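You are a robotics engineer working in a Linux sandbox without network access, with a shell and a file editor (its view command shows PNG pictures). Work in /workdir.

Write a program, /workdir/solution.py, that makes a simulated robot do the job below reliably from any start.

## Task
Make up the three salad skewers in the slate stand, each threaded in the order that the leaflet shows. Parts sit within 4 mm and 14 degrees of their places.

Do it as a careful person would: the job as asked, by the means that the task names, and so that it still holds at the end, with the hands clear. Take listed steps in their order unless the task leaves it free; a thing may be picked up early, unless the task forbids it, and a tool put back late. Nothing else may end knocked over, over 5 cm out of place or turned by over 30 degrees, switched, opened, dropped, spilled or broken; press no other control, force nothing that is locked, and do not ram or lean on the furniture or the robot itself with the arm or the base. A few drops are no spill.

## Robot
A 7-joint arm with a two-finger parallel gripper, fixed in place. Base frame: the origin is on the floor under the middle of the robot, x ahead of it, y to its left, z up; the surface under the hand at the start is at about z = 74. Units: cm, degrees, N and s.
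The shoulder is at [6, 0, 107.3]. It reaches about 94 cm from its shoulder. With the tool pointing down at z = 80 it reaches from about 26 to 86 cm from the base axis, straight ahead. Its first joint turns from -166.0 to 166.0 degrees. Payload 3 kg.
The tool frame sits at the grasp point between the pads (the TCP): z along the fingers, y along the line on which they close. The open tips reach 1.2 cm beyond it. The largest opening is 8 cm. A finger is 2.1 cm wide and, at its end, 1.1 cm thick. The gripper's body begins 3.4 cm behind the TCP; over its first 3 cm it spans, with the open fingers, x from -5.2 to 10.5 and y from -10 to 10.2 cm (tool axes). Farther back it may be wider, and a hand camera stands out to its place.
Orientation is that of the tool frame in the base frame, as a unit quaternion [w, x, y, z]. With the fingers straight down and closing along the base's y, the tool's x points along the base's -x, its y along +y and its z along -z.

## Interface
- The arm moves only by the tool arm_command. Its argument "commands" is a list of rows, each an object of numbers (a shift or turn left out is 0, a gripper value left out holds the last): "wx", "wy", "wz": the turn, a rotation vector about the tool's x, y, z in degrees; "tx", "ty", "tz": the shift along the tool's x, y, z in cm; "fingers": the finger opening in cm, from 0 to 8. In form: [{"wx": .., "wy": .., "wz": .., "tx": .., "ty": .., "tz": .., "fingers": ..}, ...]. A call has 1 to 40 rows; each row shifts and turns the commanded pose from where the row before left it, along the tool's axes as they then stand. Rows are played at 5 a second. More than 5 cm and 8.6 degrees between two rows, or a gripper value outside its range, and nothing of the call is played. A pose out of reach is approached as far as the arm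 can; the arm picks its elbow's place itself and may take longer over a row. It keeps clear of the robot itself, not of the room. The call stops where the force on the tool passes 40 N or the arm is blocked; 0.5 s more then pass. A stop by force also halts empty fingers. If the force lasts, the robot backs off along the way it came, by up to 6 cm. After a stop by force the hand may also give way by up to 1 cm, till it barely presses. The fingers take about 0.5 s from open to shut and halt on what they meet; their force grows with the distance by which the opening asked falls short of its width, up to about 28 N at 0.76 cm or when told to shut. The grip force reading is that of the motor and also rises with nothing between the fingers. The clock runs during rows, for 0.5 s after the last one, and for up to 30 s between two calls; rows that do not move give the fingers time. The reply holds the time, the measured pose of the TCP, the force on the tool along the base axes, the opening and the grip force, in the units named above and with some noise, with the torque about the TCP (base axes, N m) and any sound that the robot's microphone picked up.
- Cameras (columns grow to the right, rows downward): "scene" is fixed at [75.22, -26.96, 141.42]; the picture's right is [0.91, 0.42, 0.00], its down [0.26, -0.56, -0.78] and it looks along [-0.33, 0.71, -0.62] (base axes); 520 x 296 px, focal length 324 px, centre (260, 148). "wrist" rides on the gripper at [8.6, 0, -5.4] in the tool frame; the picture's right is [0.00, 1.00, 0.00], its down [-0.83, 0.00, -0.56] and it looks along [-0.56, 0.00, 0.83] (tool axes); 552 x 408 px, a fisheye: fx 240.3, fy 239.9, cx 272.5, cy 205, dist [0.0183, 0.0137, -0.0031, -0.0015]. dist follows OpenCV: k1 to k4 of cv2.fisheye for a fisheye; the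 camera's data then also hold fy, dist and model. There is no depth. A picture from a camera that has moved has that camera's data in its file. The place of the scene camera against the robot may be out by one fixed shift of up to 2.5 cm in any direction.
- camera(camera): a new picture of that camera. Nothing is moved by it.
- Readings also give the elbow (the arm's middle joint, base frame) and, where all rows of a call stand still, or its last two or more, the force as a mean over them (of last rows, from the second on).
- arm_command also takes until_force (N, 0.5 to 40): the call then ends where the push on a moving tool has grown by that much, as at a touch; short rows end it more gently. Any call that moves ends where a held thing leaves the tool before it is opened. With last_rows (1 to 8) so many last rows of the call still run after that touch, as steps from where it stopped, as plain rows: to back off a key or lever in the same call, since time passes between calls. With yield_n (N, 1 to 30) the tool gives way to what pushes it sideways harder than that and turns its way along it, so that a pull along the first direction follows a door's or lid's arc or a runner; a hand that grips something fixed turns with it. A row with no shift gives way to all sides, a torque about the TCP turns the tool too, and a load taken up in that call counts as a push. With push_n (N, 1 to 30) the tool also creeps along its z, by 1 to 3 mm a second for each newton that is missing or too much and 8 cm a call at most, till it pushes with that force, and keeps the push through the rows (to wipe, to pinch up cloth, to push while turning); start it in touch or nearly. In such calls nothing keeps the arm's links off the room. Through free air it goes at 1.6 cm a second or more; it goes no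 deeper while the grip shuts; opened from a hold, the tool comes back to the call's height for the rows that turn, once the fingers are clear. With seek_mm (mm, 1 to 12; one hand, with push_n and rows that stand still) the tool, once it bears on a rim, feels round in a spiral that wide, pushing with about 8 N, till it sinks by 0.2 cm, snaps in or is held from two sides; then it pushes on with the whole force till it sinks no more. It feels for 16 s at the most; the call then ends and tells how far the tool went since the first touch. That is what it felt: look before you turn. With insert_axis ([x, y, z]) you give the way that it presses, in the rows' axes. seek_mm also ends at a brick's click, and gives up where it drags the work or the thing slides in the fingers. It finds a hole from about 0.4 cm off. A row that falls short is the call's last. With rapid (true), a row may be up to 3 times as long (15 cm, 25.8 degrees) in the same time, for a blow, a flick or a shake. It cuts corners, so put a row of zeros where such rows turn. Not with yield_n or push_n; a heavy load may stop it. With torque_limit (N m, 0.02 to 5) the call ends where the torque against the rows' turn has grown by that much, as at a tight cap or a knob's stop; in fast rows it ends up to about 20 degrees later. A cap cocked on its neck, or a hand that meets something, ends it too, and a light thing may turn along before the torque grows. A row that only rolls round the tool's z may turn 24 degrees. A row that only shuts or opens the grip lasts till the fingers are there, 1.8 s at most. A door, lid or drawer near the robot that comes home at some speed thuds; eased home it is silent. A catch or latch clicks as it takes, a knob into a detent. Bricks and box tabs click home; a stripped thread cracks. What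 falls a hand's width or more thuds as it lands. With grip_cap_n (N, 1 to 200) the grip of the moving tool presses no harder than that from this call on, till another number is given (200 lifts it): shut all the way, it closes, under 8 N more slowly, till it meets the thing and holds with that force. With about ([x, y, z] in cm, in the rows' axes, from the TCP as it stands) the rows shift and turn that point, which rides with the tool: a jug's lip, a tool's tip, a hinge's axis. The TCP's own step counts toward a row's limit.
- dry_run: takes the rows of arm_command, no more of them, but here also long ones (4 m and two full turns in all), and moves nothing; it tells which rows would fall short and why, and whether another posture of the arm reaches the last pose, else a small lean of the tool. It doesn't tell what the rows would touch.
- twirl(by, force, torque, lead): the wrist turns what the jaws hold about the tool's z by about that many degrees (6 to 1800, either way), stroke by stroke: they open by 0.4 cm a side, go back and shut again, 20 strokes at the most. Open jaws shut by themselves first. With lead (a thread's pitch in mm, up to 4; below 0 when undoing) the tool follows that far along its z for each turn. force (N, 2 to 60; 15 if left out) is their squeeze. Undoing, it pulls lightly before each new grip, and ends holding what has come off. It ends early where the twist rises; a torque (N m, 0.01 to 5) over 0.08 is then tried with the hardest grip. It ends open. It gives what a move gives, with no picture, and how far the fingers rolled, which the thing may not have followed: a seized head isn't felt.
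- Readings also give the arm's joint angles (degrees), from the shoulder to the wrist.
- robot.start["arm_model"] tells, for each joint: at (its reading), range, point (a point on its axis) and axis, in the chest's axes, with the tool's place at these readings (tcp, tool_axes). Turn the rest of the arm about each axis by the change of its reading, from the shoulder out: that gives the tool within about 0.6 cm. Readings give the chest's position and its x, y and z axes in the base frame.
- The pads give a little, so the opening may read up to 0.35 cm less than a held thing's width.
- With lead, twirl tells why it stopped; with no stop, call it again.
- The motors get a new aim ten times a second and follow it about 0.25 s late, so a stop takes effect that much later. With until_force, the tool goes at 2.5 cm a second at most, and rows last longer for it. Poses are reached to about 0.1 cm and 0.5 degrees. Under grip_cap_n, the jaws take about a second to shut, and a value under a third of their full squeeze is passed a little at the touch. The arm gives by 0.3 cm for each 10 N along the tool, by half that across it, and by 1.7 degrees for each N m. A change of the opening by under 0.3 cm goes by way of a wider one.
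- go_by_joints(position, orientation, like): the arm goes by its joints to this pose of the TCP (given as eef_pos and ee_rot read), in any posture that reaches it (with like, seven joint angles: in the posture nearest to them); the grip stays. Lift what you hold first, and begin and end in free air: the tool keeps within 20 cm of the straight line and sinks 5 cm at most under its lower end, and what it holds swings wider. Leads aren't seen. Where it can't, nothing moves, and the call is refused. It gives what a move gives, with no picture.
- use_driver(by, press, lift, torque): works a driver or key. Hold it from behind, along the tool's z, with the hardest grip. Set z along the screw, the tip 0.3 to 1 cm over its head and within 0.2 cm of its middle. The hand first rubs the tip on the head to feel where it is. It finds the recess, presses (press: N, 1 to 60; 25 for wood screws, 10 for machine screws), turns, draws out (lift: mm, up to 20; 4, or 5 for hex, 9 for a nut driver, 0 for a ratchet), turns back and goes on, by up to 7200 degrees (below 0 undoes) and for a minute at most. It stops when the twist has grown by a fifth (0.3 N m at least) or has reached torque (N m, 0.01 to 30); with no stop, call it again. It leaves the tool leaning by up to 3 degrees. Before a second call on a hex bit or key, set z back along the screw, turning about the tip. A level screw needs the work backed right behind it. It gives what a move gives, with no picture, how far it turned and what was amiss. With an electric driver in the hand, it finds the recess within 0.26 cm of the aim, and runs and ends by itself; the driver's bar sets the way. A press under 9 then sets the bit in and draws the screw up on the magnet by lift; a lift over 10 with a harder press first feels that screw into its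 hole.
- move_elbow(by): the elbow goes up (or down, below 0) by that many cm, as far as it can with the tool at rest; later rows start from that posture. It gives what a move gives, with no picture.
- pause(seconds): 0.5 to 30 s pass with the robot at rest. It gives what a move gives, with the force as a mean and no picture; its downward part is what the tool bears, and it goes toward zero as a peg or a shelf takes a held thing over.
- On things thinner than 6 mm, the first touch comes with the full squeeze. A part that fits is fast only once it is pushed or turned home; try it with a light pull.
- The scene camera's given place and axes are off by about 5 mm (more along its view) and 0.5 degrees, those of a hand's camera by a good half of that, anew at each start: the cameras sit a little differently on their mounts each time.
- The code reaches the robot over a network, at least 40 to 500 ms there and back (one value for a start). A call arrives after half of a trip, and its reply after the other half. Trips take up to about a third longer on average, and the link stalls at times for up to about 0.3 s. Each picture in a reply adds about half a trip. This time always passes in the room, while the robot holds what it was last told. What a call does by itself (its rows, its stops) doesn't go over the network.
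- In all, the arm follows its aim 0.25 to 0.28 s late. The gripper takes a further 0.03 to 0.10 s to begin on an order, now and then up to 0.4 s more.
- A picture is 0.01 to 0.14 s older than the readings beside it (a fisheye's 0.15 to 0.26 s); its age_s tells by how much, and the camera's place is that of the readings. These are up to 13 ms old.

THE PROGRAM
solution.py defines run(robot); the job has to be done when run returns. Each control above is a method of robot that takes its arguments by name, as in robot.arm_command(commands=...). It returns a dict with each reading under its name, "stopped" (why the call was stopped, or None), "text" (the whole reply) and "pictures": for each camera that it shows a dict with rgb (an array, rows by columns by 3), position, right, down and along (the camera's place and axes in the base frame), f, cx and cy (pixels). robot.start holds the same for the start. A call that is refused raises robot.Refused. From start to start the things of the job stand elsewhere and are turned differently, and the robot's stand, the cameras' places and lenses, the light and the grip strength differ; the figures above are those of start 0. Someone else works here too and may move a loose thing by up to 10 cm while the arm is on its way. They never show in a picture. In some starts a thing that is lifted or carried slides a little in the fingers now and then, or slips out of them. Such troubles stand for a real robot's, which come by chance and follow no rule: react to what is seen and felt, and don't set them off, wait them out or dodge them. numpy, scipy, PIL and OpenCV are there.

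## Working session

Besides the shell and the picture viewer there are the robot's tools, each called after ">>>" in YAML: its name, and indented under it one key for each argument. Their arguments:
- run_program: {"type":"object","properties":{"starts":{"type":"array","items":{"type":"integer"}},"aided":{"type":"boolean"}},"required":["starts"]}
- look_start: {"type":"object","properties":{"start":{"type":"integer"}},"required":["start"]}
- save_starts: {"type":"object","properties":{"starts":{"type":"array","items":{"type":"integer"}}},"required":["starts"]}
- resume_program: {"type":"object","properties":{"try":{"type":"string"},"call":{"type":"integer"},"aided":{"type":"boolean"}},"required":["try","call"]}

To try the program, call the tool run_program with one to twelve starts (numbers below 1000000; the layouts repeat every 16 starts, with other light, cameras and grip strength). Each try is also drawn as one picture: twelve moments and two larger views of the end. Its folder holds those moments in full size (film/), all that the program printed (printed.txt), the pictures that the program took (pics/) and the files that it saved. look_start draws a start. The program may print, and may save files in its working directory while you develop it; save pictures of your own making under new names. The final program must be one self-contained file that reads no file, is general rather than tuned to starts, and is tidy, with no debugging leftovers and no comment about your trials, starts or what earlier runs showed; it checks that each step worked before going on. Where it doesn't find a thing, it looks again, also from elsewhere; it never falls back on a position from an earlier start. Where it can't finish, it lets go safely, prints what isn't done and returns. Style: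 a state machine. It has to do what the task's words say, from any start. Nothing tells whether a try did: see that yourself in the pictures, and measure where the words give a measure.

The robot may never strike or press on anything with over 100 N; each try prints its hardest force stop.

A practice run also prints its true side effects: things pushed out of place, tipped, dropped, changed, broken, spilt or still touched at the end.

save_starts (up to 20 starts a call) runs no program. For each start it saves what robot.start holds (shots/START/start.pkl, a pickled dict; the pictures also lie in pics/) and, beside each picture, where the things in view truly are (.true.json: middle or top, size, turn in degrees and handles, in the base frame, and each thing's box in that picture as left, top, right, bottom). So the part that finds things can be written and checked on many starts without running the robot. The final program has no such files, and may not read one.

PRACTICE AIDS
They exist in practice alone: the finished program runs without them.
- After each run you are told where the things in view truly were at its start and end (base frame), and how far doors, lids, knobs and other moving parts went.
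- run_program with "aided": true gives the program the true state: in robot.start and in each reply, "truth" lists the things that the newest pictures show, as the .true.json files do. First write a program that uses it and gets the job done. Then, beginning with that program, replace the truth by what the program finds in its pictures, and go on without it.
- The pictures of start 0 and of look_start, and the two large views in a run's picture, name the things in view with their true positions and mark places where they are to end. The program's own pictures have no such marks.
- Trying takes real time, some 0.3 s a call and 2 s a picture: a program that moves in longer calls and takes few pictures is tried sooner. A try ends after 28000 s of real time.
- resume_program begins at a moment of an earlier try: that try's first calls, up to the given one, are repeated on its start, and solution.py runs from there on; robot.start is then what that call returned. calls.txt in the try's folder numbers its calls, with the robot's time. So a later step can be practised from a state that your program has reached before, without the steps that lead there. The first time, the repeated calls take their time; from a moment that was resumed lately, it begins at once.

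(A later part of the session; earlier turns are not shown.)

```bash
cd /workdir && cat src/g_job.py
```

```text
# ---------------------------------------------------------------- the job

FOOD_GRIP = 10                      # N
TOUCH = 2.5                         # N
MOST_TROUBLES = 8                   # on the way to one skewer or piece
STAND_LOOKS = ((-80, 0, 25.5), (-40, -30, 25), (0, -25, 25), (70, -10, 25), (130, 0, 25.5))    # yaw, pitch, distance
SURVEY_LOOKS = ((-19, 0, 97, 70, 0), (-22, 4, 97, 0, 0), (-14, -3, 97, 0, 0), (0, 8, 100, 0, -10),
                (16, -2, 100, 0, 0), (18, 12, 100, 0, -10), (34, 10, 100, 0, -10), (34, -4, 100, 0, 0),
                (46, 4, 100, 0, -10))                           # along and across the stand, z, yaw, pitch
SOCKET_SEARCH = ((0, 0), (0.15, 0), (-0.15, 0), (0, 10), (0, -10), (0.3, 0), (-0.3, 0), (0, 20), (0, -20),
                 (0.45, 0), (-0.45, 0), (0.6, 0), (-0.6, 0))    # shift along the slot, twist
BORE_SEARCH = (0, 0.17, -0.17, 0, 0.34, -0.34)                  # shift along the camera's view
ROD_IN_VIEW = np.array([1.5, 0.0, 4.5])                         # a tip's place in the tool frame for a look


class Job:
    """A state machine: each state is a method that gives the next state, or raises Trouble."""

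    def __init__(self, robot):
        self.robot = robot
        self.arm = Arm(robot)
        self.scene = Scene()
        self.socket = 0             # that is worked on
        self.target = None          # the piece to take
        self.held = None            # a piece or a skewer, in the tool frame
        self.put_pitch = 0.0
        self.troubles = 0

    def run(self):
        state = self.find_stand
        while state:
            try:
                state = state()
            except (Trouble, self.robot.Refused) as trouble:
                print(f"{state.__name__}: {trouble}")
                self.troubles += 1
                state = self.recover

    # ------------------------------------------------------------ moving and looking

    def go(self, goals, above=0.0, openings=None):
        """Go to the first of these poses that the arm can reach, or stop above it; gives its index."""
        arm = self.arm
        for index, goal in enumerate(goals):
            opening = None if openings is None else openings[index]
            load = finger_points(arm.gap, opening or arm.gap)
            if self.held:
                load = np.vstack([load, self.held.balls()])
            way = route(arm.pose, raised(goal, above), self.scene.solids(), load)
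            if way and arm.can_follow(way + [goal]):
                arm.follow(way, opening=opening)
                return index
        raise Trouble("no free way for the arm")

    def look_from(self, goals):
        self.go(goals, openings=None if self.held else [8.0] * len(goals))
        return self.arm.look()

    def free_poses(self, poses, extra_cost=0.0):
        return poses[ranked(poses, strain(poses, self.arm.pose, self.scene.solids()) + extra_cost)]

    def look_at_rod(self, skewer, row_yaw, bare_from, pitches=(0, -15, 15)):
        """Measure a standing skewer, first along its row and then across; gives it and the last view."""
        views, screens = [], []
        for sides in ((35, 145, 215, 325), (90, 270)):
            yaw, pitch = combinations(row_yaw + np.array(sides), np.array(pitches, float))
            poses = within_reach(pose_with(ROD_IN_VIEW, skewer.tip, yaw, pitch))
            shortfall = norm((poses - pose_with(ROD_IN_VIEW, skewer.tip, yaw, pitch))[:, :3])
            outward = np.abs(wrap(yaw - azimuth(poses))) / 100
            views.append(self.look_from(self.free_poses(poses, np.abs(pitch) / 15 + shortfall + outward)))
            stacked = [piece.solid() for stack in self.scene.stacks for piece in stack]
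            screens.append(stacked + ([self.arm.in_world(self.held).solid()] if self.held else []))
        return measure_skewer(views, skewer, bare_from, screens), views[-1]

    def aim(self, point, target, yaw, pitch):
        """Bring a point of the tool frame exactly to a target close by."""
        self.arm.follow([pose_with(point, target, yaw, pitch)], step=1.0)
        self.arm.trim(target, point)

    def lower(self, depth, step):
        """Go down till the hand touches something; gives how far it went."""
        z = self.arm.position[2]
        for _ in range(2):
            rest = self.arm.position[2] - (z - depth)
            if rest < 0.2 or not self.arm.shift(-rest * UP, step, until_force=TOUCH):
                break
        return z - self.arm.position[2]

    def lift(self, height):
        self.arm.follow([raised(self.arm.pose, height)], step=1.5)

    def let_go(self, opening, height):
        self.arm.grip(opening, FOOD_GRIP)
        self.held = None
        self.lift(height)

    # ------------------------------------------------------------ states: finding the things

    def wide_views(self):
        yield self.arm.look()
        yield View(self.robot.camera(camera="scene")["pictures"]["scene"])
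        for yaw in (45, 70, 20, 95, -5):
            yield self.look_from([pose(at_height(45 * heading(yaw), 105), yaw)])

    def find_stand(self):
        z = COUNTER_Z + PLATE_HEIGHT
        stand = next(filter(None, (find_stand(view, z) for view in self.wide_views())), None)
        if not stand:
            raise Trouble("the stand doesn't show")
        front = stand.yaw + 90 + 5 * self.troubles
        views = [self.look_from([looking_at(stand.top, front, 0, 30)])]
        stand = find_stand(views[0], z) or stand
        for yaw, pitch, distance in STAND_LOOKS:
            views.append(self.look_from([looking_at(stand.top, front + yaw, pitch, distance)]))
        result = calibrate(views, stand)
        if not result:
            raise Trouble("the stand's sockets don't show plainly")
        self.arm.mount, self.scene.stand = result
        return self.survey

    def survey(self):
        scene, stand = self.scene, self.scene.stand
        front = stand.yaw + 90 + 5 * self.troubles
        views = [self.look_from([within_reach(unwound(pose(at_height(stand.point(u, v), z), front + yaw, pitch)))])
                 for u, v, z, yaw, pitch in SURVEY_LOOKS]
        if not scene.holder:
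            scene.holder = find_block(views[:4], stand.point(-23, 5), stand.yaw + 90, (14, 14, 90), HOLDER_SIZE)
            if scene.holder:
                scene.spare = [Skewer.standing(scene.holder.point(k * HOLDER_PITCH), scene.holder.along)
                               for k in (-1, 0, 1)]
        scene.leaflet = find_leaflet(views[1:2] + views[3:6], stand.point(9, 29), stand.yaw) or scene.leaflet
        scene.board = find_block(views[2:], stand.point(33, 4), stand.yaw, (13, 13, 30), BOARD_SIZE) or scene.board
        if not (scene.holder and scene.leaflet and scene.board):
            raise Trouble("the holder, the leaflet or the board doesn't show")
        scene.loose = scene.spot(views, stand.point(15, 13), (50, 29))
        return self.choose

    def choose(self):
        scene = self.scene
        if None in scene.planted:
            self.socket = scene.planted.index(None)
            return self.take_skewer
        heights = [len(stack) for stack in scene.stacks]
        if min(heights) == len(LAYERS):
            return self.finish
        self.socket = heights.index(min(heights))
        name = LAYERS[min(heights)][self.socket]
        candidates = [piece for piece in scene.loose if piece.name == name]
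        if not candidates:
            raise Trouble(f"no {name} is in sight")
        self.target = min(candidates, key=lambda piece: piece.doubt + 0.2 * piece.tries)
        return self.find_piece

    # ------------------------------------------------------------ states: a skewer

    def take_skewer(self):
        arm, scene = self.arm, self.scene
        if not scene.spare:
            raise Trouble("the holder is empty")
        guess = min(scene.spare, key=lambda skewer: norm(skewer.tip - SHOULDER))
        skewer, _ = self.look_at_rod(guess, scene.holder.yaw, HANDLE_LENGTH + 0.5)
        if not skewer:
            raise Trouble("no skewer shows in the holder")
        yaw, pitch = combinations(scene.holder.yaw + ROD_FACET * np.array([-1, 1, 15, 17]), np.arange(-35, 11, 5.0))
        poses = pose_with(np.zeros(3), skewer.point(SKEWER_LENGTH - 1.5), yaw, pitch)
        poses = self.free_poses(poses, np.abs(pitch) / 10)
        goal = poses[self.go(poses, above=4.0, openings=[2.0] * len(poses))]
        arm.trim(raised(goal, 4.0)[:3], within=0.1)
        if self.lower(arm.position[2] - goal[2], 0.5) < 3.6:
            raise Trouble("the hand met something over the holder")
        arm.trim(goal[:3])
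        arm.grip(0.0)
        if not 0.08 < arm.gap < 0.6:
            raise Trouble("the fingers missed the skewer")
        self.held = arm.in_hand(skewer)
        scene.spare.remove(guess)
        self.lift(5.0)
        return self.plant_skewer

    def plant_skewer(self):
        arm, scene = self.arm, self.scene
        socket, stand = scene.socket(self.socket), scene.stand
        pitch = upright_pitch(self.held.axes[:, 2])
        twist = bearing(tool_axes(0.0, pitch) @ self.held.axes[:, 0])
        poses = self.free_poses(pose_with(self.held.foot, socket, stand.yaw - twist + np.array([0, 180]), pitch))
        yaw = poses[self.go(poses, above=6.0), 3]
        view = arm.look()
        pixel = plate_pixel(view, stand, self.socket)
        if pixel is None or norm(view.on_level(pixel, socket[2]) - socket) > 0.3:
            raise Trouble("the socket isn't where it was")
        held = measure_held_skewer(view.relative_to(arm.position, arm.axes), self.held)
        if not held:
            raise Trouble("the held skewer doesn't show")
        LOG("skewer", self.held.foot, held.foot - self.held.foot, held.tip - self.held.tip)
        self.held = held
        depth = socket[2] - (TIP_Z - SKEWER_LENGTH)
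        for offset, twist in SOCKET_SEARCH:
            self.aim(held.foot, socket + 0.8 * UP + offset * stand.along, yaw + twist, pitch)
            sunk = self.lower(0.8 + depth, 0.2) - 0.8
            LOG("plant", float(offset), float(twist), sunk)
            if sunk > depth - 0.6:
                self.let_go(2.5, 4.5)
                return self.check_skewer
            self.lift(sunk + 0.8)
        raise Trouble("the handle doesn't find its socket")

    def check_skewer(self):
        scene = self.scene
        scene.planted[self.socket] = Skewer.standing(scene.socket(self.socket), scene.stand.along)
        skewer, _ = self.look_at_rod(scene.planted[self.socket], scene.stand.yaw, HANDLE_LENGTH + 0.5)
        scene.planted[self.socket] = skewer
        if not skewer:
            raise Trouble("the skewer doesn't stand in its socket")
        self.troubles = 0
        return self.choose

    # ------------------------------------------------------------ states: a piece

    def find_piece(self):
        scene, guess = self.scene, self.target
        guess.tries += 1
        views = []
        for count in (2, 4):
            while len(views) < count:
                views.append(self.look_from(lookouts(scene, self.arm.pose, guess.middle, views)))
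            seen = scene.spot(views, guess.middle, (12, 12))
            near = [piece for piece in seen if piece.name == guess.name and norm(piece.middle - guess.middle) < 2]
            piece = near and measure_upright(views, guess.name, near[0].middle)
            if piece or not near:
                break
        else:
            piece = measure_tilted(views, guess.name, near[0].middle)
        scene.note(seen)
        if not near:
            scene.loose.remove(guess)
            LOG("gone", guess.name, guess.middle)
            return self.choose
        if not piece:
            raise Trouble(f"can't tell how the {guess.name} lies")
        guess.middle, guess.axes, guess.doubt = piece.middle, piece.axes, 0.0
        scene.make_room(guess)
        LOG("piece", guess.name, guess.middle, guess.tilt, len(views), bore_evidence(views, piece))
        return self.take_piece

    def take_piece(self):
        arm, scene, piece = self.arm, self.scene, self.target
        options = grasps(scene, arm.pose, piece)
        grasp = options[self.go([g.pose for g in options], above=4.0, openings=[g.opening for g in options])]
        LOG("grasp", grasp.pose, grasp.opening, grasp.put_pitch)
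        view = arm.look()
        if outline_match(view, piece, edge_pixels(view, piece, 0.35)) < 0.3:
            raise Trouble(f"the {piece.name} has moved")
        arm.trim(raised(grasp.pose, 4.0)[:3], within=0.08)
        depth = arm.position[2] - grasp.pose[2]
        if self.lower(depth, 0.4) < depth - 0.3:
            raise Trouble(f"the fingers met something beside the {piece.name}")
        held = arm.in_hand(piece)
        arm.grip(0.0, FOOD_GRIP)
        if abs(arm.gap + 0.1 - held.width(np.eye(3)[1])) > 0.4:
            arm.grip(grasp.opening, FOOD_GRIP)
            raise Trouble(f"the fingers missed the {piece.name}")
        self.held, self.put_pitch = held, grasp.put_pitch
        scene.loose.remove(piece)
        self.lift(3.0)
        return self.thread if np.isnan(grasp.put_pitch) else self.set_down

    def set_down(self):
        arm, scene = self.arm, self.scene
        poses = resting_poses(scene, arm.pose, self.held, self.put_pitch)
        goal = poses[self.go(poses, above=3.0)]
        LOG("put", goal)
        depth = arm.position[2] - goal[2]
        if self.lower(depth, 0.25) < depth - 0.7:
            raise Trouble("the board isn't clear there")
        self.target = arm.in_world(self.held)
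        scene.loose.append(self.target)
        self.let_go(arm.gap + 1.5, 4.0)
        if self.target.tries > MOST_TROUBLES:
            raise Trouble(f"the {self.target.name} won't stand upright")
        return self.find_piece

    def thread(self):
        arm, scene, socket = self.arm, self.scene, self.socket
        name, height = self.held.name, self.held.kind.height
        bare_from = HANDLE_LENGTH + 0.3 + sum(piece.kind.height for piece in scene.stacks[socket])
        self.put_pitch = upright_pitch(self.held.axes[:, 2])
        skewer, view = self.look_at_rod(scene.planted[socket], scene.stand.yaw, bare_from, [self.put_pitch])
        held = measure_held(view.relative_to(arm.position, arm.axes), self.held)
        if not skewer or not held:
            raise Trouble(f"the rod or the held {name} doesn't show")
        LOG("rod", skewer.tip - scene.socket(socket), "held", self.held.middle, held.middle - self.held.middle,
            np.degrees(Rotation.from_matrix(held.axes @ self.held.axes.T).as_rotvec()))
        scene.planted[socket], self.held = skewer, held
        down = -arm.in_world(held).bore @ arm.axes
        mouth = held.middle + down * height / 2
        yaw, pitch = arm.pose[3], upright_pitch(down)
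        depth = threading_depth(scene, pose_with(mouth, skewer.tip, yaw, pitch), scene.seat(socket, name))
        for offset in BORE_SEARCH:
            self.aim(mouth, skewer.tip + 0.8 * UP + offset * heading(yaw), yaw, pitch)
            sunk = self.lower(0.8 + depth, 0.15) - 0.8
            LOG("thread", float(offset), sunk, depth, arm.force)
            if sunk > height:
                self.let_go(arm.gap + 2.0, TIP_Z + 4 - arm.position[2])
                self.target = held
                return self.check_piece
            self.lift(sunk + 0.8)
        raise Trouble(f"the tip doesn't find the bore of the {name}")

    def check_piece(self):
        scene = self.scene
        seat = scene.seat(self.socket, self.target.name)
        share = coverage(self.arm.look(), seat)
        LOG("check", share)
        if share < 0.5:
            raise Trouble(f"the {seat.name} isn't on its skewer")
        scene.stacks[self.socket].append(seat)
        self.troubles = 0
        return self.choose

    # ------------------------------------------------------------ states: troubles and the end

    def recover(self):
        if self.troubles > MOST_TROUBLES:
            return self.finish
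        if self.held and self.arm.gap < 0.05:
            self.held = None
        if self.arm.position[2] < TIP_Z + 4:
            self.lift(4.0)
        if isinstance(self.held, Skewer):
            return self.plant_skewer
        if self.held:
            return self.set_down
        if not self.scene.stand:
            return self.find_stand
        return self.survey if self.troubles % 2 == 0 or not self.scene.loose else self.choose

    def finish(self):
        self.arm.play(self.arm.rows_along([raised(self.arm.pose, 104 - self.arm.pose[2])]))
        print("stacks", [[piece.name for piece in stack] for stack in self.scene.stacks])
        return None


def run(robot):
    Job(robot).run()
```

```bash
cd /workdir && cat src/e_arm.py src/f_plan.py
```

```text
# ---------------------------------------------------------------- poses, reach and clearance
# A pose is (x, y, z, yaw, pitch): the fingers point down, the hand camera looks towards yaw,
# and pitch leans the fingers that way. Arrays of poses have one pose in a row.

SHOULDER = np.array([6.0, 0.0, 107.3])
UPPER_ARM, FOREARM = 32.7, 39.3
WRIST_BACK, WRIST_ASIDE = 20.7, 8.8
NEAREST, REACH = 24.0, 70.5         # from the shoulder to the wrist
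YAW_RANGE = (-95.0, 185.0)          # counted from the direction in which the arm points
CAMERA_PLACE = np.array([8.6, 0.0, -5.4])
CAMERA_SIGHT = unit([-0.56, 0.0, 0.83])

BODY_BALLS = np.array(
    [(0, y, -6.7, 3.3) for y in span(7, 2.33)]
    + [(x, y, -4.4, 1.0) for x in (-1.2, 1.2) for y in span(9, 1.5)]
    + [(x, 0, z, 1.8) for x in (-3.5, 4, 6.3, 8.8) for z in (-5.6, -8.0)]
    + [(0, 0, z, 4.7) for z in (-12, -16, -20)])


def pose(position, yaw, pitch=0.0):
    position = np.asarray(position, float)
    angles = [np.broadcast_to(a, position.shape[:-1])[..., None] for a in (yaw, pitch)]
    return np.concatenate([position, *angles], -1)


def raised(poses, height):
    return poses + height * np.eye(5)[2]


def tool_axes(yaw, pitch):
    yaw, pitch = np.broadcast_arrays(np.asarray(yaw, float), np.radians(pitch))
    y = heading(yaw + 90)
    z = heading(yaw) * np.sin(pitch)[..., None] - UP * np.cos(pitch)[..., None]
    return np.stack([np.cross(y, z), y, z], -1)


def pose_with(point, target, yaw, pitch):
    """The poses that bring a point of the tool frame to a target."""
    offset = (tool_axes(yaw, pitch) @ np.asarray(point, float)[..., None])[..., 0]
    return unwound(pose(target - offset, yaw, pitch))


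def azimuth(poses):
    return np.degrees(np.arctan2(poses[..., 1] - SHOULDER[1], poses[..., 0] - SHOULDER[0]))


def unwound(poses):
    """The same poses, with the yaw at which the last joint is nearest the middle of its range."""
    middle = azimuth(poses) + np.mean(YAW_RANGE)
    return pose(poses[..., :3], middle + wrap(poses[..., 3] - middle), poses[..., 4])


def wrist_of(poses):
    """The wrist's place, and the forearm's dip below the level, with the elbow up."""
    z = tool_axes(poses[..., 3], poses[..., 4])[..., 2]
    flange = poses[..., :3] - WRIST_BACK * z
    inward = -heading(azimuth(flange))
    wrist = flange + WRIST_ASIDE * unit(inward - z * (inward * z).sum(-1, keepdims=True))
    length = norm(wrist - SHOULDER)
    cosine = (FOREARM ** 2 + length ** 2 - UPPER_ARM ** 2) / (2 * FOREARM * length)
    dip = np.arccos(np.clip(cosine, -1, 1)) + np.arcsin((SHOULDER - wrist)[..., 2] / length)
    return wrist, np.degrees(dip) + 12


def reachable(poses):
    wrist, dip = wrist_of(poses)
    length, turned = norm(wrist - SHOULDER), poses[..., 3] - azimuth(poses)
    z = tool_axes(poses[..., 3], poses[..., 4])[..., 2]
    outward_lean = np.degrees(np.arctan2((z * heading(azimuth(wrist))).sum(-1), -z[..., 2]))
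    return ((length < REACH) & (length > NEAREST) & (dip + outward_lean < 112)
            & (turned > YAW_RANGE[0]) & (turned < YAW_RANGE[1]))


def within_reach(poses, slack=1.5):
    """The same poses, moved in or out if they are at or beyond an end of the arm's reach."""
    length = norm(wrist_of(poses)[0] - SHOULDER)
    excess = length - np.clip(length, NEAREST + slack, REACH - slack)
    return pose(poses[..., :3] - 1.05 * excess[..., None] * heading(azimuth(poses)), poses[..., 3], poses[..., 4])


def looking_at(target, yaw, pitch, distance):
    return within_reach(pose_with(CAMERA_PLACE + distance * CAMERA_SIGHT, target, yaw, pitch))


def finger_points(*openings):
    """Points on the fingers, as balls without a radius; each opening may be an array."""
    thickness = {1.2: 1.1, 0.0: 1.2, -1.5: 1.9, -3.0: 2.6}
    shut = np.array([(x, side * out * thick, z, 0.0) for side in (-1, 1) for x in (-1.05, 0, 1.05)
                     for z, thick in thickness.items() for out in (0.001, 1)])
    apart = np.sign(shut) * [0, 0.5, 0, 0]
    return np.concatenate([shut + apart * np.asarray(opening)[..., None, None] for opening in openings], -2)


def ball_clearance(centres, radii, solids, floor=COUNTER_Z):
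    room = centres[..., 2] - floor - radii
    low, high = centres.reshape(-1, 3).min(0), centres.reshape(-1, 3).max(0)
    for solid in solids:
        if solid.distance((low + high) / 2) < norm(high - low) / 2 + np.max(radii) + 3:
            room = np.minimum(room, solid.distance(centres) - radii)
    return room.min(-1)


def tool_clearance(poses, balls, solids, floor=COUNTER_Z):
    """The least distance from balls (x, y, z, radius) of the tool frame to the floor and the solids."""
    centres = poses[:, None, :3] + balls[..., :3] @ tool_axes(poses[:, 3], poses[:, 4]).transpose(0, 2, 1)
    return ball_clearance(centres, balls[..., 3], solids, floor)


def body_clearance(poses, solids):
    """The same for the gripper's body, the camera, the wrist and the forearm."""
    wrist, dip = wrist_of(poses)
    dip = np.radians(dip)[:, None]
    back = UP * np.sin(dip) - heading(azimuth(wrist)) * np.cos(dip)
    side = heading(azimuth(wrist) + 90)
    centres = np.stack([wrist + a * back + b * side for a in (0, 6, 12, 20) for b in (-7, -2.5, 2.5, 7)], 1)
    return np.minimum(tool_clearance(poses, BODY_BALLS, solids), ball_clearance(centres, 5.3, solids))


def poses_between(a, b, step, turn_step):
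    """Poses from a (left out) to b; the first and the last step are short."""
    n = int(np.ceil(max(norm((b - a)[:3]) / step, norm((b - a)[3:]) / turn_step, 1e-6)))
    shares = np.r_[0.5, np.ones(n - 1), 0.5] if n > 1 else np.ones(1)
    return a + (b - a) * (np.cumsum(shares) / shares.sum())[:, None]


# ---------------------------------------------------------------- the robot

class Trouble(Exception):
    """A step did not work out."""


class Arm:
    def __init__(self, robot):
        self.robot = robot
        self.mount = np.zeros(6)
        self.read(robot.start)

    def read(self, reply):
        w, x, y, z = reply["ee_rot"]
        self.position = np.array(reply["eef_pos"], float)
        self.axes = Rotation.from_quat([x, y, z, w]).as_matrix()
        self.gap = reply["finger_gap"]
        self.force = np.array(reply["wrist_force"], float)
        expected = azimuth(self.position) - reply["joint angles"][6]
        yaw = expected + wrap(bearing(self.axes[:, 1]) - 90 - expected)
        pitch = np.degrees(np.arctan2(self.axes[:, 2] @ heading(yaw), -self.axes[2, 2]))
        self.pose = pose(self.position, yaw, pitch)

    def play(self, rows, **options):
        """Play rows; gives the reason if they were stopped."""
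        for first in range(0, len(rows), 40):
            reply = self.robot.arm_command(commands=rows[first:first + 40], **options)
            self.read(reply)
            if reply["stopped"]:
                return reply["stopped"]
        return None

    def rows_along(self, way, step=4.6, turn_step=8.0):
        rows, position, axes = [], self.position, self.axes
        for a, b in zip([self.pose, *way], way):
            for p in poses_between(a, b, step, turn_step):
                next_axes = tool_axes(p[3], p[4])
                spin = np.degrees(Rotation.from_matrix(axes.T @ next_axes).as_rotvec())
                spin *= min(1.0, 1.06 * turn_step / (norm(spin) + 1e-9))
                values = np.r_[(p[:3] - position) @ axes, spin]
                rows.append(dict(zip(("tx", "ty", "tz", "wx", "wy", "wz"), map(float, values))))
                position, axes = p[:3], axes @ turn(spin)
        return rows

    def follow(self, way, step=4.6, opening=None):
        rows = self.rows_along(way, step) + [{"tx": 0.0}] * 2
        if opening is not None:
            rows[0]["fingers"] = float(opening)
        stopped = self.play(rows)
        if stopped:
            raise Trouble(f"a move was stopped: {stopped}")
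        if norm((self.pose - way[-1]) / [1.5, 1.5, 1.5, 3, 3]) > 1:
            raise Trouble("a move fell short")

    def can_follow(self, way):
        return "would fall short" not in self.robot.dry_run(commands=self.rows_along(way, 15.0, 25.0)[:40])

    def shift(self, by, step=2.0, **options):
        """Go straight without turning; gives the reason if it was stopped."""
        n = int(np.ceil(norm(by) / step + 1e-6))
        row = dict(zip(("tx", "ty", "tz"), map(float, by @ self.axes / n)))
        return self.play([row] * n, **options)

    def place(self, point):
        """Where a point of the tool frame is now."""
        return self.position + self.axes @ point

    def in_world(self, thing):
        return replace(thing, middle=self.place(thing.middle), axes=self.axes @ thing.axes)

    def in_hand(self, thing):
        """A thing in the tool frame, centred between the fingers."""
        middle = (thing.middle - self.position) @ self.axes
        return replace(thing, middle=middle * [1, 0, 1], axes=self.axes.T @ thing.axes)

    def trim(self, target, point=np.zeros(3), within=0.05):
        """Bring a point of the tool frame exactly to a target close by."""
        for _ in range(7):
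            error = target - self.place(point)
            if norm(error[:2]) < within and abs(error[2]) < 2 * within:
                return
            if self.shift(error, 0.5):
                raise Trouble("the hand met something")

    def grip(self, opening, force=200):
        self.play([{"fingers": float(opening)}, {"tx": 0.0}, {"tx": 0.0}], grip_cap_n=force)

    def look(self):
        return View(self.robot.camera(camera="wrist")["pictures"]["wrist"], self.mount, self.gap)


# ---------------------------------------------------------------- what is known of the counter

class Scene:
    def __init__(self):
        self.stand = self.board = self.holder = self.leaflet = None
        self.spare = []                     # skewers in the holder
        self.planted = [None] * 3           # skewers in the stand, from the left
        self.stacks = [[], [], []]          # the pieces on each of them
        self.loose = []                     # pieces that lie about

    def socket(self, index):
        return self.stand.point((index - 1) * SOCKET_PITCH)

    def seat(self, index, name):
        """Where the next piece comes to rest on a skewer."""
        length = HANDLE_LENGTH + sum(piece.kind.height for piece in self.stacks[index]) + KINDS[name].height / 2
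        return Piece(name, self.planted[index].point(length), turn(self.stand.yaw * UP))

    def screens(self):
        """What can hide a piece that lies about."""
        blocks = [block.solid(0.3) for block in (self.stand, self.holder) if block]
        stacked = [piece.solid() for stack in self.stacks for piece in stack]
        return blocks + stacked + ([self.leaflet] if self.leaflet else [])

    def things(self, without=None):
        """All that stands on the counter but the board."""
        rods = [skewer.solid() for skewer in self.spare + self.planted if skewer and skewer is not without]
        return self.screens() + rods + [piece for piece in self.loose if piece.doubt < 0.42 and piece is not without]

    def solids(self, without=None):
        return self.things(without) + ([self.board.solid(np.array([0.25, 0.25, 0.0]))] if self.board else [])

    def note(self, seen):
        """Add pieces that a close look shows for the first time; the stand's reflection looks like an olive."""
        for piece in seen:
            known = any(old.name == piece.name and norm(old.middle - piece.middle) < 1.5 for old in self.loose)
            mirrored = piece.name == "olive" and min(self.stand.outside(piece.middle), self.holder.outside(piece.middle)) < 4
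            if piece.doubt < 0.4 and not known and not mirrored:
                self.loose.append(replace(piece, tries=1))

    def make_room(self, piece):
        """Correct the rough places of neighbours that seem to overlap a measured piece."""
        for other in self.loose:
            apart, least = at_height(other.middle - piece.middle, 0), other.kind.radius + piece.kind.radius
            if other is not piece and norm(apart) < least:
                other.middle = other.middle + unit(apart) * (least - norm(apart))

    def spot(self, views, middle, half):
        found = spot_pieces(views, middle, self.stand.yaw, half, self.board, self.screens())
        return [Piece(name, place, doubt=1 - score) for name, place, score in found]


# ---------------------------------------------------------------- plans

YAWS = np.arange(0, 360, 15.0)
PITCH_RANGE = (-50.0, 30.0)         # in which the fingertips reach the counter before the body does
THREADING_PITCH = (-26.0, 6.0)      # at which the camera sees both the held piece's bore and the rod
RIGHTS_ITSELF = 14.0                # a piece that is set down leaning by no more than this


def route(here, goal, solids, load):
    """Up, across and down, as low as is clear; None if there is no such way."""
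    for z in np.arange(max(here[2], goal[2]), 114, 2.0):
        a, b = (raised(p, z - p[2]) for p in (here, goal))
        line = np.linspace(a, b, 5)
        detour = [] if np.allclose(within_reach(line, 1)[1:-1], line[1:-1]) else within_reach(line, 4)
        way = [within_reach(a, 0), *detour, within_reach(b, 0)]
        path = np.vstack([way[0], *(poses_between(p, q, 1.5, 6) for p, q in zip(way, way[1:]))])
        if min(body_clearance(path, solids).min(), tool_clearance(path, load, solids).min()) > 1.2:
            return [p for p, q in zip(way + [goal], [here] + way) if norm(p - q) > 0.01] or [goal]
    return None


def strain(poses, here, solids):
    """The cost of poses for long turns, tight room and a stretched arm; infinite where they are no good."""
    room = body_clearance(poses, solids)
    stretch = norm(wrist_of(poses)[0] - SHOULDER) - REACH
    cost = np.abs(poses[:, 3] - here[3]) / 200 + 2 * ramp(room, 2.0, 0.3) + ramp(stretch, -3, 0)
    return np.where(reachable(poses) & (room > 0.3), cost, np.inf)


def ranked(poses, costs, count=8):
    """The indices of the cheapest poses that differ from each other."""
    costs, best = costs.copy(), []
    while len(best) < count and len(costs) and np.isfinite(costs.min()):
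        best.append(costs.argmin())
        costs[norm((poses - poses[best[-1]]) / [3, 3, 3, 10, 4]) < 1] = np.inf
    return best


def upright_pitch(axis):
    """The pitch at which a line with this direction in the tool frame is upright."""
    return wrap(np.degrees(np.arctan2(axis[..., 0], axis[..., 2])), 180)


def lookouts(scene, here, target, taken):
    """Poses for a close look at a target, best first, from other sides than the views taken."""
    poses = np.vstack([looking_at(target, YAWS, pitch, distance)
                       for pitch, distance in ((20, 15), (5, 13), (-10, 15), (-25, 15), (20, 24), (0, 26), (-20, 26))])
    axes = tool_axes(poses[:, 3], poses[:, 4])
    eyes = poses[:, :3] + axes @ CAMERA_PLACE
    sight = unit(target - eyes)
    steepness = 0.78 if len(taken) < 2 else 0.62
    cost = strain(poses, here, scene.solids()) + norm(target - eyes) / 4 + 10 * np.abs(sight[:, 2] + steepness)
    if taken:
        sides = np.array([bearing(target - view.origin) for view in taken])
        apart = np.abs(wrap(np.degrees(np.arctan2(sight[:, 1], sight[:, 0]))[:, None] - sides)).min(1)
        cost += np.where(apart < 90, ((90 - apart) / 30) ** 2, (apart - 90) / 20)
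    hidden = [any(screen.hides(target - 0.7 * UP, eye) for screen in scene.screens()) for eye in eyes]
    clear = (tool_clearance(poses, finger_points(8), scene.solids()) > 1.5) & (body_clearance(poses, scene.solids()) > 1.5)
    seen_at = (sight[:, None] @ axes)[:, 0]
    off_centre = np.degrees(norm(seen_at - CAMERA_SIGHT))
    cost[~clear | (seen_at[:, 0] < -0.68) | (off_centre > 28)] = np.inf
    return poses[ranked(poses, cost + off_centre / 15 + 10 * np.array(hidden))]


@dataclass
class Grasp:
    pose: np.ndarray
    opening: float
    put_pitch: float        # at which the piece is set down first; NaN if it can go straight to its skewer


def fingertip_drop(pitch):
    """How far the fingertips reach below the TCP."""
    return 1.2 * np.cos(np.radians(pitch)) + 1.05 * np.abs(np.sin(np.radians(pitch)))


def grasp_yaws(piece):
    if piece.kind.shape == "cube":
        level = piece.axes[:, np.abs(piece.axes[2]).argmin()]
        return bearing(level) + np.arange(0, 360, 90.0)
    if piece.tilt < 8:
        return YAWS
    return bearing(piece.bore) + (YAWS if piece.kind.shape == "ball" else np.arange(0, 360, 90.0))


def grasps(scene, here, piece):
    """Ways to take a piece, best first: to thread it, to set it upright, or only to get it into the open."""
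    kind = piece.kind
    has_flanks = kind.shape == "cube" or (kind.shape == "disc" and piece.tilt < 8)
    deepest = 0.65 + kind.height / 2 if has_flanks else 1.0
    yaw, play, pitch, x, z = combinations(grasp_yaws(piece), (1.2, 0.6), np.arange(PITCH_RANGE[0], PITCH_RANGE[1] + 1, 5),
                                          span(0.6, 0.2), np.arange(0, deepest + 0.01, 0.1))
    place = np.stack([x, 0 * x, z], -1)
    poses = pose_with(place, piece.middle, yaw, pitch)
    width = piece.width(heading(yaw + 90))
    bore = piece.bore @ tool_axes(yaw, pitch)
    put = np.clip(upright_pitch(bore), *PITCH_RANGE)
    lean = np.degrees(np.arccos(np.minimum(np.abs((tool_axes(yaw, put)[:, 2] * bore).sum(1)), 1)))
    fall = fingertip_drop(put) + 0.1 - kind.height / 2 + (tool_axes(yaw, put)[:, 2] * place).sum(1)
    direct = (piece.tilt < 8) & (pitch > THREADING_PITCH[0]) & (pitch < THREADING_PITCH[1])
    rights = lean < RIGHTS_ITSELF
    put = np.select([direct, rights], [np.nan, put], pitch)
    cost = np.select([direct, rights], [np.abs(pitch + 5) / 15, 8 + lean / 3 + 8 * np.maximum(fall, 0)], 24 + np.abs(pitch) / 15)
    cost += 2 * (z + np.abs(x) - play) + 6 * np.maximum(z - 1, 0) + 6 * np.maximum(np.abs(x) - 0.4, 0)
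    cost += np.abs(poses[:, 3] - here[3]) / 200
    usable = (reachable(poses) & (width < 2 * kind.radius + 0.25)
              & (poses[:, 2] - fingertip_drop(pitch) > piece.surface()[:, 2].min() - 0.1))

    things, solids = scene.things(without=piece), scene.solids(without=piece)
    totals = np.full(len(cost), np.inf)
    order = np.flatnonzero(usable)[cost[usable].argsort()]
    for first in range(0, len(order), 300):
        part = order[first:first + 300]
        if cost[part[0]] > totals.min() + 1:
            break
        fingers = finger_points(width[part], width[part] + play[part])
        free = tool_clearance(poses[part], fingers, solids) > 0.12
        if free.any():
            part, aside = part[free], tool_clearance(poses[part[free]], fingers[free], things, floor=0.0)
            totals[part] = cost[part] + 5 * ramp(aside, 1.0, 0.1) + strain(poses[part], here, solids)
    return [Grasp(poses[i], width[i] + play[i], put[i]) for i in ranked(poses, totals)]


def resting_poses(scene, here, held, pitch):
    """Poses that set a held piece down on an open part of the board, best first."""
    u, v, yaw = combinations(span(10, 2.5), span(10, 2.5), YAWS)
    spots = scene.board.point(u[:, None], v[:, None])
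    depth = -(held.surface() @ tool_axes(0.0, pitch)[2]).min()
    poses = pose_with(held.middle, spots, yaw, pitch)
    poses[:, 2] = scene.board.top[2] + max(depth, fingertip_drop(pitch) + 0.05)
    room = ball_clearance(spots[:, None] + UP, 0.0, scene.things(), floor=0.0)
    cost = (strain(poses, here, scene.solids()) + 6 * ramp(room, 7, 2) + ramp(scene.board.outside(spots), -8, -4)
            + np.abs(norm((spots - SHOULDER)[:, :2]) - 55) / 6)
    cost[tool_clearance(poses, finger_points(2, 6), scene.things(), floor=0.0) < 1.0] = np.inf
    return poses[ranked(poses, cost)]


def threading_depth(scene, level, seat):
    """How far a piece can be led down from the pose at which its lower face is level with the tip."""
    depths = np.arange(seat.kind.height + 0.8, TIP_Z - seat.middle[2] + seat.kind.height / 2 - 0.3, 0.1)
    clear = body_clearance(np.array([raised(level, -depth) for depth in depths]), scene.solids()) > 0.5
    return depths[max(np.cumprod(clear).sum() - 1, 0)]
```

```bash
cd /workdir && cat src/a_base.py src/b_stand.py
```

```text
"""Make up three salad skewers in the slate stand, in the order of the leaflet.

Units are cm, degrees and N, in the robot's base frame.
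"""
import copy
import functools
import itertools
from dataclasses import dataclass, field, replace

import cv2
import numpy as np
from scipy import ndimage
from scipy.optimize import least_squares
from scipy.spatial.transform import Rotation

# The leaflet: steps 3 to 7, each from the left skewer to the right one.
LAYERS = (
    ("cucumber", "carrot", "cheese"),
    ("cheese", "tomato", "olive"),
    ("tomato", "cucumber", "carrot"),
    ("carrot", "olive", "cucumber"),
    ("olive", "cheese", "tomato"),
)

COUNTER_Z = 74.0
STAND_SIZE = (24.8, 7.8, 3.2)
PLATE_SIZE = (2.8, 1.6)
PLATE_HEIGHT = 3.3
SOCKET_PITCH = 8.0
BOARD_SIZE = (29.7, 29.7, 1.2)
HOLDER_SIZE = (14.0, 6.0, 3.4)
HOLDER_PITCH = 4.5
LEAFLET_SIZE = (42.0, 30.0)
LEAFLET_LEAN = 30.0
PANEL_SIZE = (18.3, 5.8)            # the leaflet's black view from above
PANEL_PLACE = (10.0, -10.5)         # from the leaflet's middle
PANEL_Z = COUNTER_Z + 4.4
SKEWER_LENGTH = 15.0
HANDLE_LENGTH = 4.0
TIP_Z = COUNTER_Z + 16.0            # of a skewer in the holder or in the stand
ROD_RADIUS = 0.15
ROD_FACET = 11.25                   # from the handle's faces to the nearest flats of the 16-sided rod

UP = np.array([0.0, 0.0, 1.0])


# ---------------------------------------------------------------- geometry

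def unit(v):
    v = np.asarray(v, float)
    return v / (np.linalg.norm(v, axis=-1, keepdims=True) + 1e-12)


def norm(v):
    return np.linalg.norm(v, axis=-1)


def heading(degrees):
    a = np.radians(degrees)
    return np.stack([np.cos(a), np.sin(a), np.zeros_like(a)], -1)


def bearing(v):
    return float(np.degrees(np.arctan2(v[1], v[0])))


def wrap(angle, period=360.0):
    return (angle + period / 2) % period - period / 2


def turn(rotation_vector_degrees):
    return Rotation.from_rotvec(np.radians(rotation_vector_degrees)).as_matrix()


def at_height(point, z):
    return np.array([point[0], point[1], z], float)


def ramp(x, none, full):
    return np.clip((x - none) / (full - none), 0, 1)


def grid(us, vs):
    u, v = np.meshgrid(us, vs)
    return u[..., None], v[..., None]


def span(half, step):
    n = int(round(half / step))
    return np.arange(-n, n + 1) * step


def combinations(*values):
    """One array for each list of values; together they run through all combinations."""
    return [a.ravel() for a in np.meshgrid(*values, indexing="ij")]


def best_on_grid(score, guess, halves, steps, rivals=8):
    """The values with the highest score(values, fineness): a coarse grid, then finer ones around its peaks."""
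    def scores_around(middle, halves, fineness):
        tries = middle + np.stack(combinations(*map(span, halves, steps * fineness)), -1)
        parts = np.array_split(tries, len(tries) // 2000 + 1)
        return tries, np.concatenate([score(part, fineness) for part in parts])

    steps = np.array(steps, float)
    coarse, heights = scores_around(np.array(guess, float), halves, 1.0)
    results = []
    for _ in range(rivals):
        best = coarse[heights.argmax()]
        heights[(np.abs(coarse - best) < 2.5 * steps).all(1)] = -np.inf
        for fineness in (1 / 3, 1 / 9):
            tries, scores = scores_around(best, 3 * fineness * steps, fineness)
            best = tries[scores.argmax()]
        results.append((best, scores.max()))
    return max(results, key=lambda result: result[1])


@dataclass
class Solid:
    """A box that is in the way of the hand or of the eye."""
    middle: np.ndarray
    axes: np.ndarray
    half: np.ndarray

    def distance(self, points):
        q = np.abs((points - self.middle) @ self.axes) - self.half
        return norm(np.maximum(q, 0)) + np.minimum(q.max(-1), 0)

    def hides(self, points, eye):
        start = (eye - self.middle) @ self.axes
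        way = (points - eye) @ self.axes + 1e-9
        a, b = (-self.half - start) / way, (self.half - start) / way
        enter, leave = np.minimum(a, b).max(-1), np.maximum(a, b).min(-1)
        return (enter < leave) & (enter < 1) & (leave > 0)


@dataclass
class Block:
    """An upright box, given by the middle of its top face."""
    top: np.ndarray
    yaw: float
    size: tuple

    @property
    def along(self):
        return heading(self.yaw)

    @property
    def across(self):
        return heading(self.yaw + 90)

    def point(self, u, v=0.0):
        return self.top + u * self.along + v * self.across

    def solid(self, margin=0.0):
        half = np.array(self.size) / 2
        return Solid(self.top - half[2] * UP, np.array([self.along, self.across, UP]).T, half + margin)

    def outside(self, points):
        """How far points lie outside its outline, seen from above; below 0 inside."""
        d = np.asarray(points) - self.top
        u = np.abs(d @ self.along) - self.size[0] / 2
        v = np.abs(d @ self.across) - self.size[1] / 2
        return np.hypot(np.maximum(u, 0), np.maximum(v, 0)) + np.minimum(np.maximum(u, v), 0)


# ---------------------------------------------------------------- pictures

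class View:
    """A picture with its camera's place; mount is the correction of that place."""

    def __init__(self, data, mount=None, gap=8.0):
        self.gap = gap
        self.raw = np.asarray(data["rgb"])[..., :3]
        self.focal = np.array([data["f"], data.get("fy", data["f"])], float)
        self.centre = np.array([data["cx"], data["cy"]], float)
        self.dist = np.array(data["dist"], float) if data.get("model") == "fisheye" else None
        u, _, vt = np.linalg.svd(np.array([data["right"], data["down"], data["along"]], float).T)
        self.given = np.array(data["position"], float), u @ vt
        self.correct(np.zeros(6) if mount is None else mount)
        self.rgb = self.white_balanced()
        self.hsv = hsv(self.rgb)
        self.tints = {}

    def correct(self, mount):
        origin, axes = self.given
        self.origin = origin + axes @ mount[:3]
        self.axes = axes @ turn(mount[3:])

    def relative_to(self, origin, axes):
        """The same picture, with the camera's place given in another frame."""
        view = copy.copy(self)
        view.origin, view.axes = (self.origin - origin) @ axes, axes.T @ self.axes
        return view

    def white_balanced(self):
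        rgb = self.raw.astype(np.float32)
        pixels = rgb[::3, ::3].reshape(-1, 3)
        high, low = pixels.max(1), pixels.min(1)
        grey = pixels[(high > 70) & (high < 245) & (high - low < 0.33 * high)]
        if len(grey) < 200:
            return rgb
        cast = np.median(grey / grey.mean(1, keepdims=True), axis=0)
        return rgb / cast.astype(np.float32)

    def bend(self, angle):
        return 1 + np.polyval(np.r_[self.dist[::-1], 0], angle * angle)

    def project(self, points):
        q = (np.asarray(points, float) - self.origin) @ self.axes
        if self.dist is None:
            scale = 1 / np.maximum(q[..., 2], 1e-3)
        else:
            r = np.hypot(q[..., 0], q[..., 1]) + 1e-9
            angle = np.minimum(np.arctan2(r, q[..., 2]), 1.6)
            scale = angle * self.bend(angle) / r
        return q[..., :2] * scale[..., None] * self.focal + self.centre

    def ray(self, pixels):
        xy = (np.asarray(pixels, float) - self.centre) / self.focal
        r = norm(xy) + 1e-9
        if self.dist is None:
            angle = np.arctan(r)
        else:
            angle = r
            for _ in range(6):
                angle = r / self.bend(angle)
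        q = np.concatenate([xy * (np.sin(angle) / r)[..., None], np.cos(angle)[..., None]], -1)
        return q @ self.axes.T

    def on_level(self, pixels, z):
        rays = self.ray(pixels)
        return self.origin + rays * ((z - self.origin[2]) / np.minimum(rays[..., 2], -1e-3))[..., None]

    def shows_pixels(self, uv):
        """Inside the lens's circle and clear of the hand."""
        height, width = self.raw.shape[:2]
        inside = (uv[..., 0] > 1) & (uv[..., 0] < width - 2) & (uv[..., 1] > 1) & (uv[..., 1] < height - 2)
        if self.dist is None:
            return inside
        x, y = np.moveaxis((uv - self.centre) / self.focal, -1, 0)
        return inside & (x * x + y * y < 1.22) & (y < 0.55) & ((y < 0.23) | (np.abs(x) < 0.042 * self.gap))

    def shows(self, points):
        return self.shows_pixels(self.project(points))

    def sample(self, points, image=None, smooth=False):
        return read_pixels(self.rgb if image is None else image, self.project(points), smooth)

    def tint(self, name):
        if name not in self.tints:
            self.tints[name] = KINDS[name].tint(self).astype(np.float32)
        return self.tints[name]


def read_pixels(image, pixels, smooth=False):
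    flat = pixels.reshape(-1, 2).astype(np.float32)
    padded = np.concatenate([flat, np.zeros((-len(flat) % 512, 2), np.float32)]).reshape(-1, 512, 2)
    values = cv2.remap(image, padded, None, cv2.INTER_CUBIC if smooth else cv2.INTER_LINEAR)
    return values.reshape((-1,) + image.shape[2:])[:len(flat)].reshape(pixels.shape[:-1] + image.shape[2:])


def hsv(rgb):
    """Hue in degrees from -60 to 300, saturation from 0 to 1, and value."""
    flat = np.maximum(np.asarray(rgb, np.float32), 0).reshape(-1, 1, 3)
    h, s, v = np.moveaxis(cv2.cvtColor(flat, cv2.COLOR_RGB2HSV).reshape(np.shape(rgb)), -1, 0)
    return np.where(h > 300, h - 360, h), s, v


def blobs(mask, least=1):
    """The pixels (column, row) of each connected patch of a mask."""
    labels, _ = ndimage.label(mask)
    found = []
    for k, box in enumerate(ndimage.find_objects(labels), 1):
        rows, cols = np.nonzero(labels[box] == k)
        if len(rows) >= least:
            found.append(np.stack([cols + box[1].start, rows + box[0].start], 1))
    return found


# ---------------------------------------------------------------- the stand

def is_brass(rgb):
    h, s, v = hsv(rgb)
    return (h > 25) & (h < 62) & (s > 0.25) & (v > 70)


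def is_slate(rgb):
    _, _, v = hsv(rgb)
    return (v < 135) & (rgb[..., 0] - rgb[..., 2] < 10)


def stand_at(middle, yaw):
    """The stand with its long axis pointing to the right, as seen from the robot."""
    if heading(yaw + 90) @ at_height(middle, 0) < 0:
        yaw += 180
    return Block(np.array(middle, float), wrap(yaw), STAND_SIZE)


def stand_match(view, stand):
    """How much of the slate is where it should be, times how little there is around it."""
    u, v = grid(span(11, 1), np.array([-2.9, -2.2, 2.2, 2.9]))
    top = stand.point(u, v)
    u, v = grid(span(11, 1), np.array([-7.5, 7.5]))
    around = stand.point(u, v)
    seen, seen_around = view.shows(top), view.shows(around)
    if seen.mean() < 0.6 or not seen_around.any():
        return 0.0
    slate = view.sample(top)[seen]
    lighter = view.sample(around)[seen_around].mean(-1) > 1.25 * np.median(slate.mean(-1))
    return is_slate(slate).mean() * min(1.0, 1.5 * lighter.mean())


def find_stand(view, z):
    """The stand, from three brass plates in a row on slate; None if it doesn't show."""
    spots = []
    for pixels in blobs(is_brass(view.rgb) & view.shows_pixels(pixel_grid(view)), 3):
        points = view.on_level(pixels, z)
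        if np.ptp(points, axis=0).max() < 6 and norm(points.mean(0)[:2]) < 110:
            spots.append(points.mean(0))
    best, best_score = None, 0.6
    for a, b in itertools.combinations(spots, 2):
        if abs(norm(a - b) - 2 * SOCKET_PITCH) > 1.5:
            continue
        middle = (a + b) / 2
        miss = min(norm(spot - middle) for spot in spots)
        if miss < 1.2:
            stand = stand_at(middle, bearing(b - a))
            score = stand_match(view, stand) - 0.1 * miss
            if score > best_score:
                best, best_score = stand, score
    return best


def pixel_grid(view):
    rows, cols = np.indices(view.raw.shape[:2])
    return np.stack([cols, rows], -1)


def plate_pixel(view, stand, socket):
    """Where the middle of an empty socket's plate shows in a view, or None."""
    u, v = grid(span(2.9, 0.04), span(2.3, 0.04))
    points = stand.point((socket - 1) * SOCKET_PITCH + u, v)
    if not view.shows(points[::10, ::10]).all():
        return None
    red = view.sample(points, smooth=True)[..., 0]
    patches = blobs(red > np.percentile(red, (50, 93)).mean(), 500)
    if not patches:
        return None
    plate = np.zeros(red.shape, bool)
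    plate[tuple(max(patches, key=len).T[::-1])] = True
    distance = ndimage.distance_transform_edt(~ndimage.binary_fill_holes(plate))
    level = (np.median(red[plate]) + np.median(red[(distance > 5) & (distance < 10)])) / 2
    plate = ndimage.binary_fill_holes((red > level) & (distance < 4))
    area = plate.sum() * 0.04 ** 2
    if not 0.8 < area / np.prod(PLATE_SIZE) < 1.25:
        return None
    return view.project(points[plate].mean(0))


def calibrate(views, stand):
    """Fit the camera's mount and the stand's place to the plates as seen from several sides."""
    def unpack(x):
        for view in views:
            view.correct(x[:6])
        return stand_at(x[6:9], x[9])

    def errors(x):
        block = unpack(x)
        misses = [view.project(block.point((k - 1) * SOCKET_PITCH)) - uv for view, k, uv in seen]
        return np.r_[np.ravel(misses) / 0.2, x[:6] / 0.3]

    x = np.r_[np.zeros(6), stand.top, stand.yaw]
    for _ in range(3):
        block = unpack(x)
        seen = [(view, k, plate_pixel(view, block, k)) for view in views for k in range(3)]
        seen = [s for s in seen if s[2] is not None]
        if len(seen) < 2 * len(views):
            return None
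        fit = least_squares(errors, x, loss="soft_l1")
        x = fit.x
    if np.median(np.abs(fit.fun[:-6])) > 2.0:
        return None
    return x[:6], unpack(x)
```

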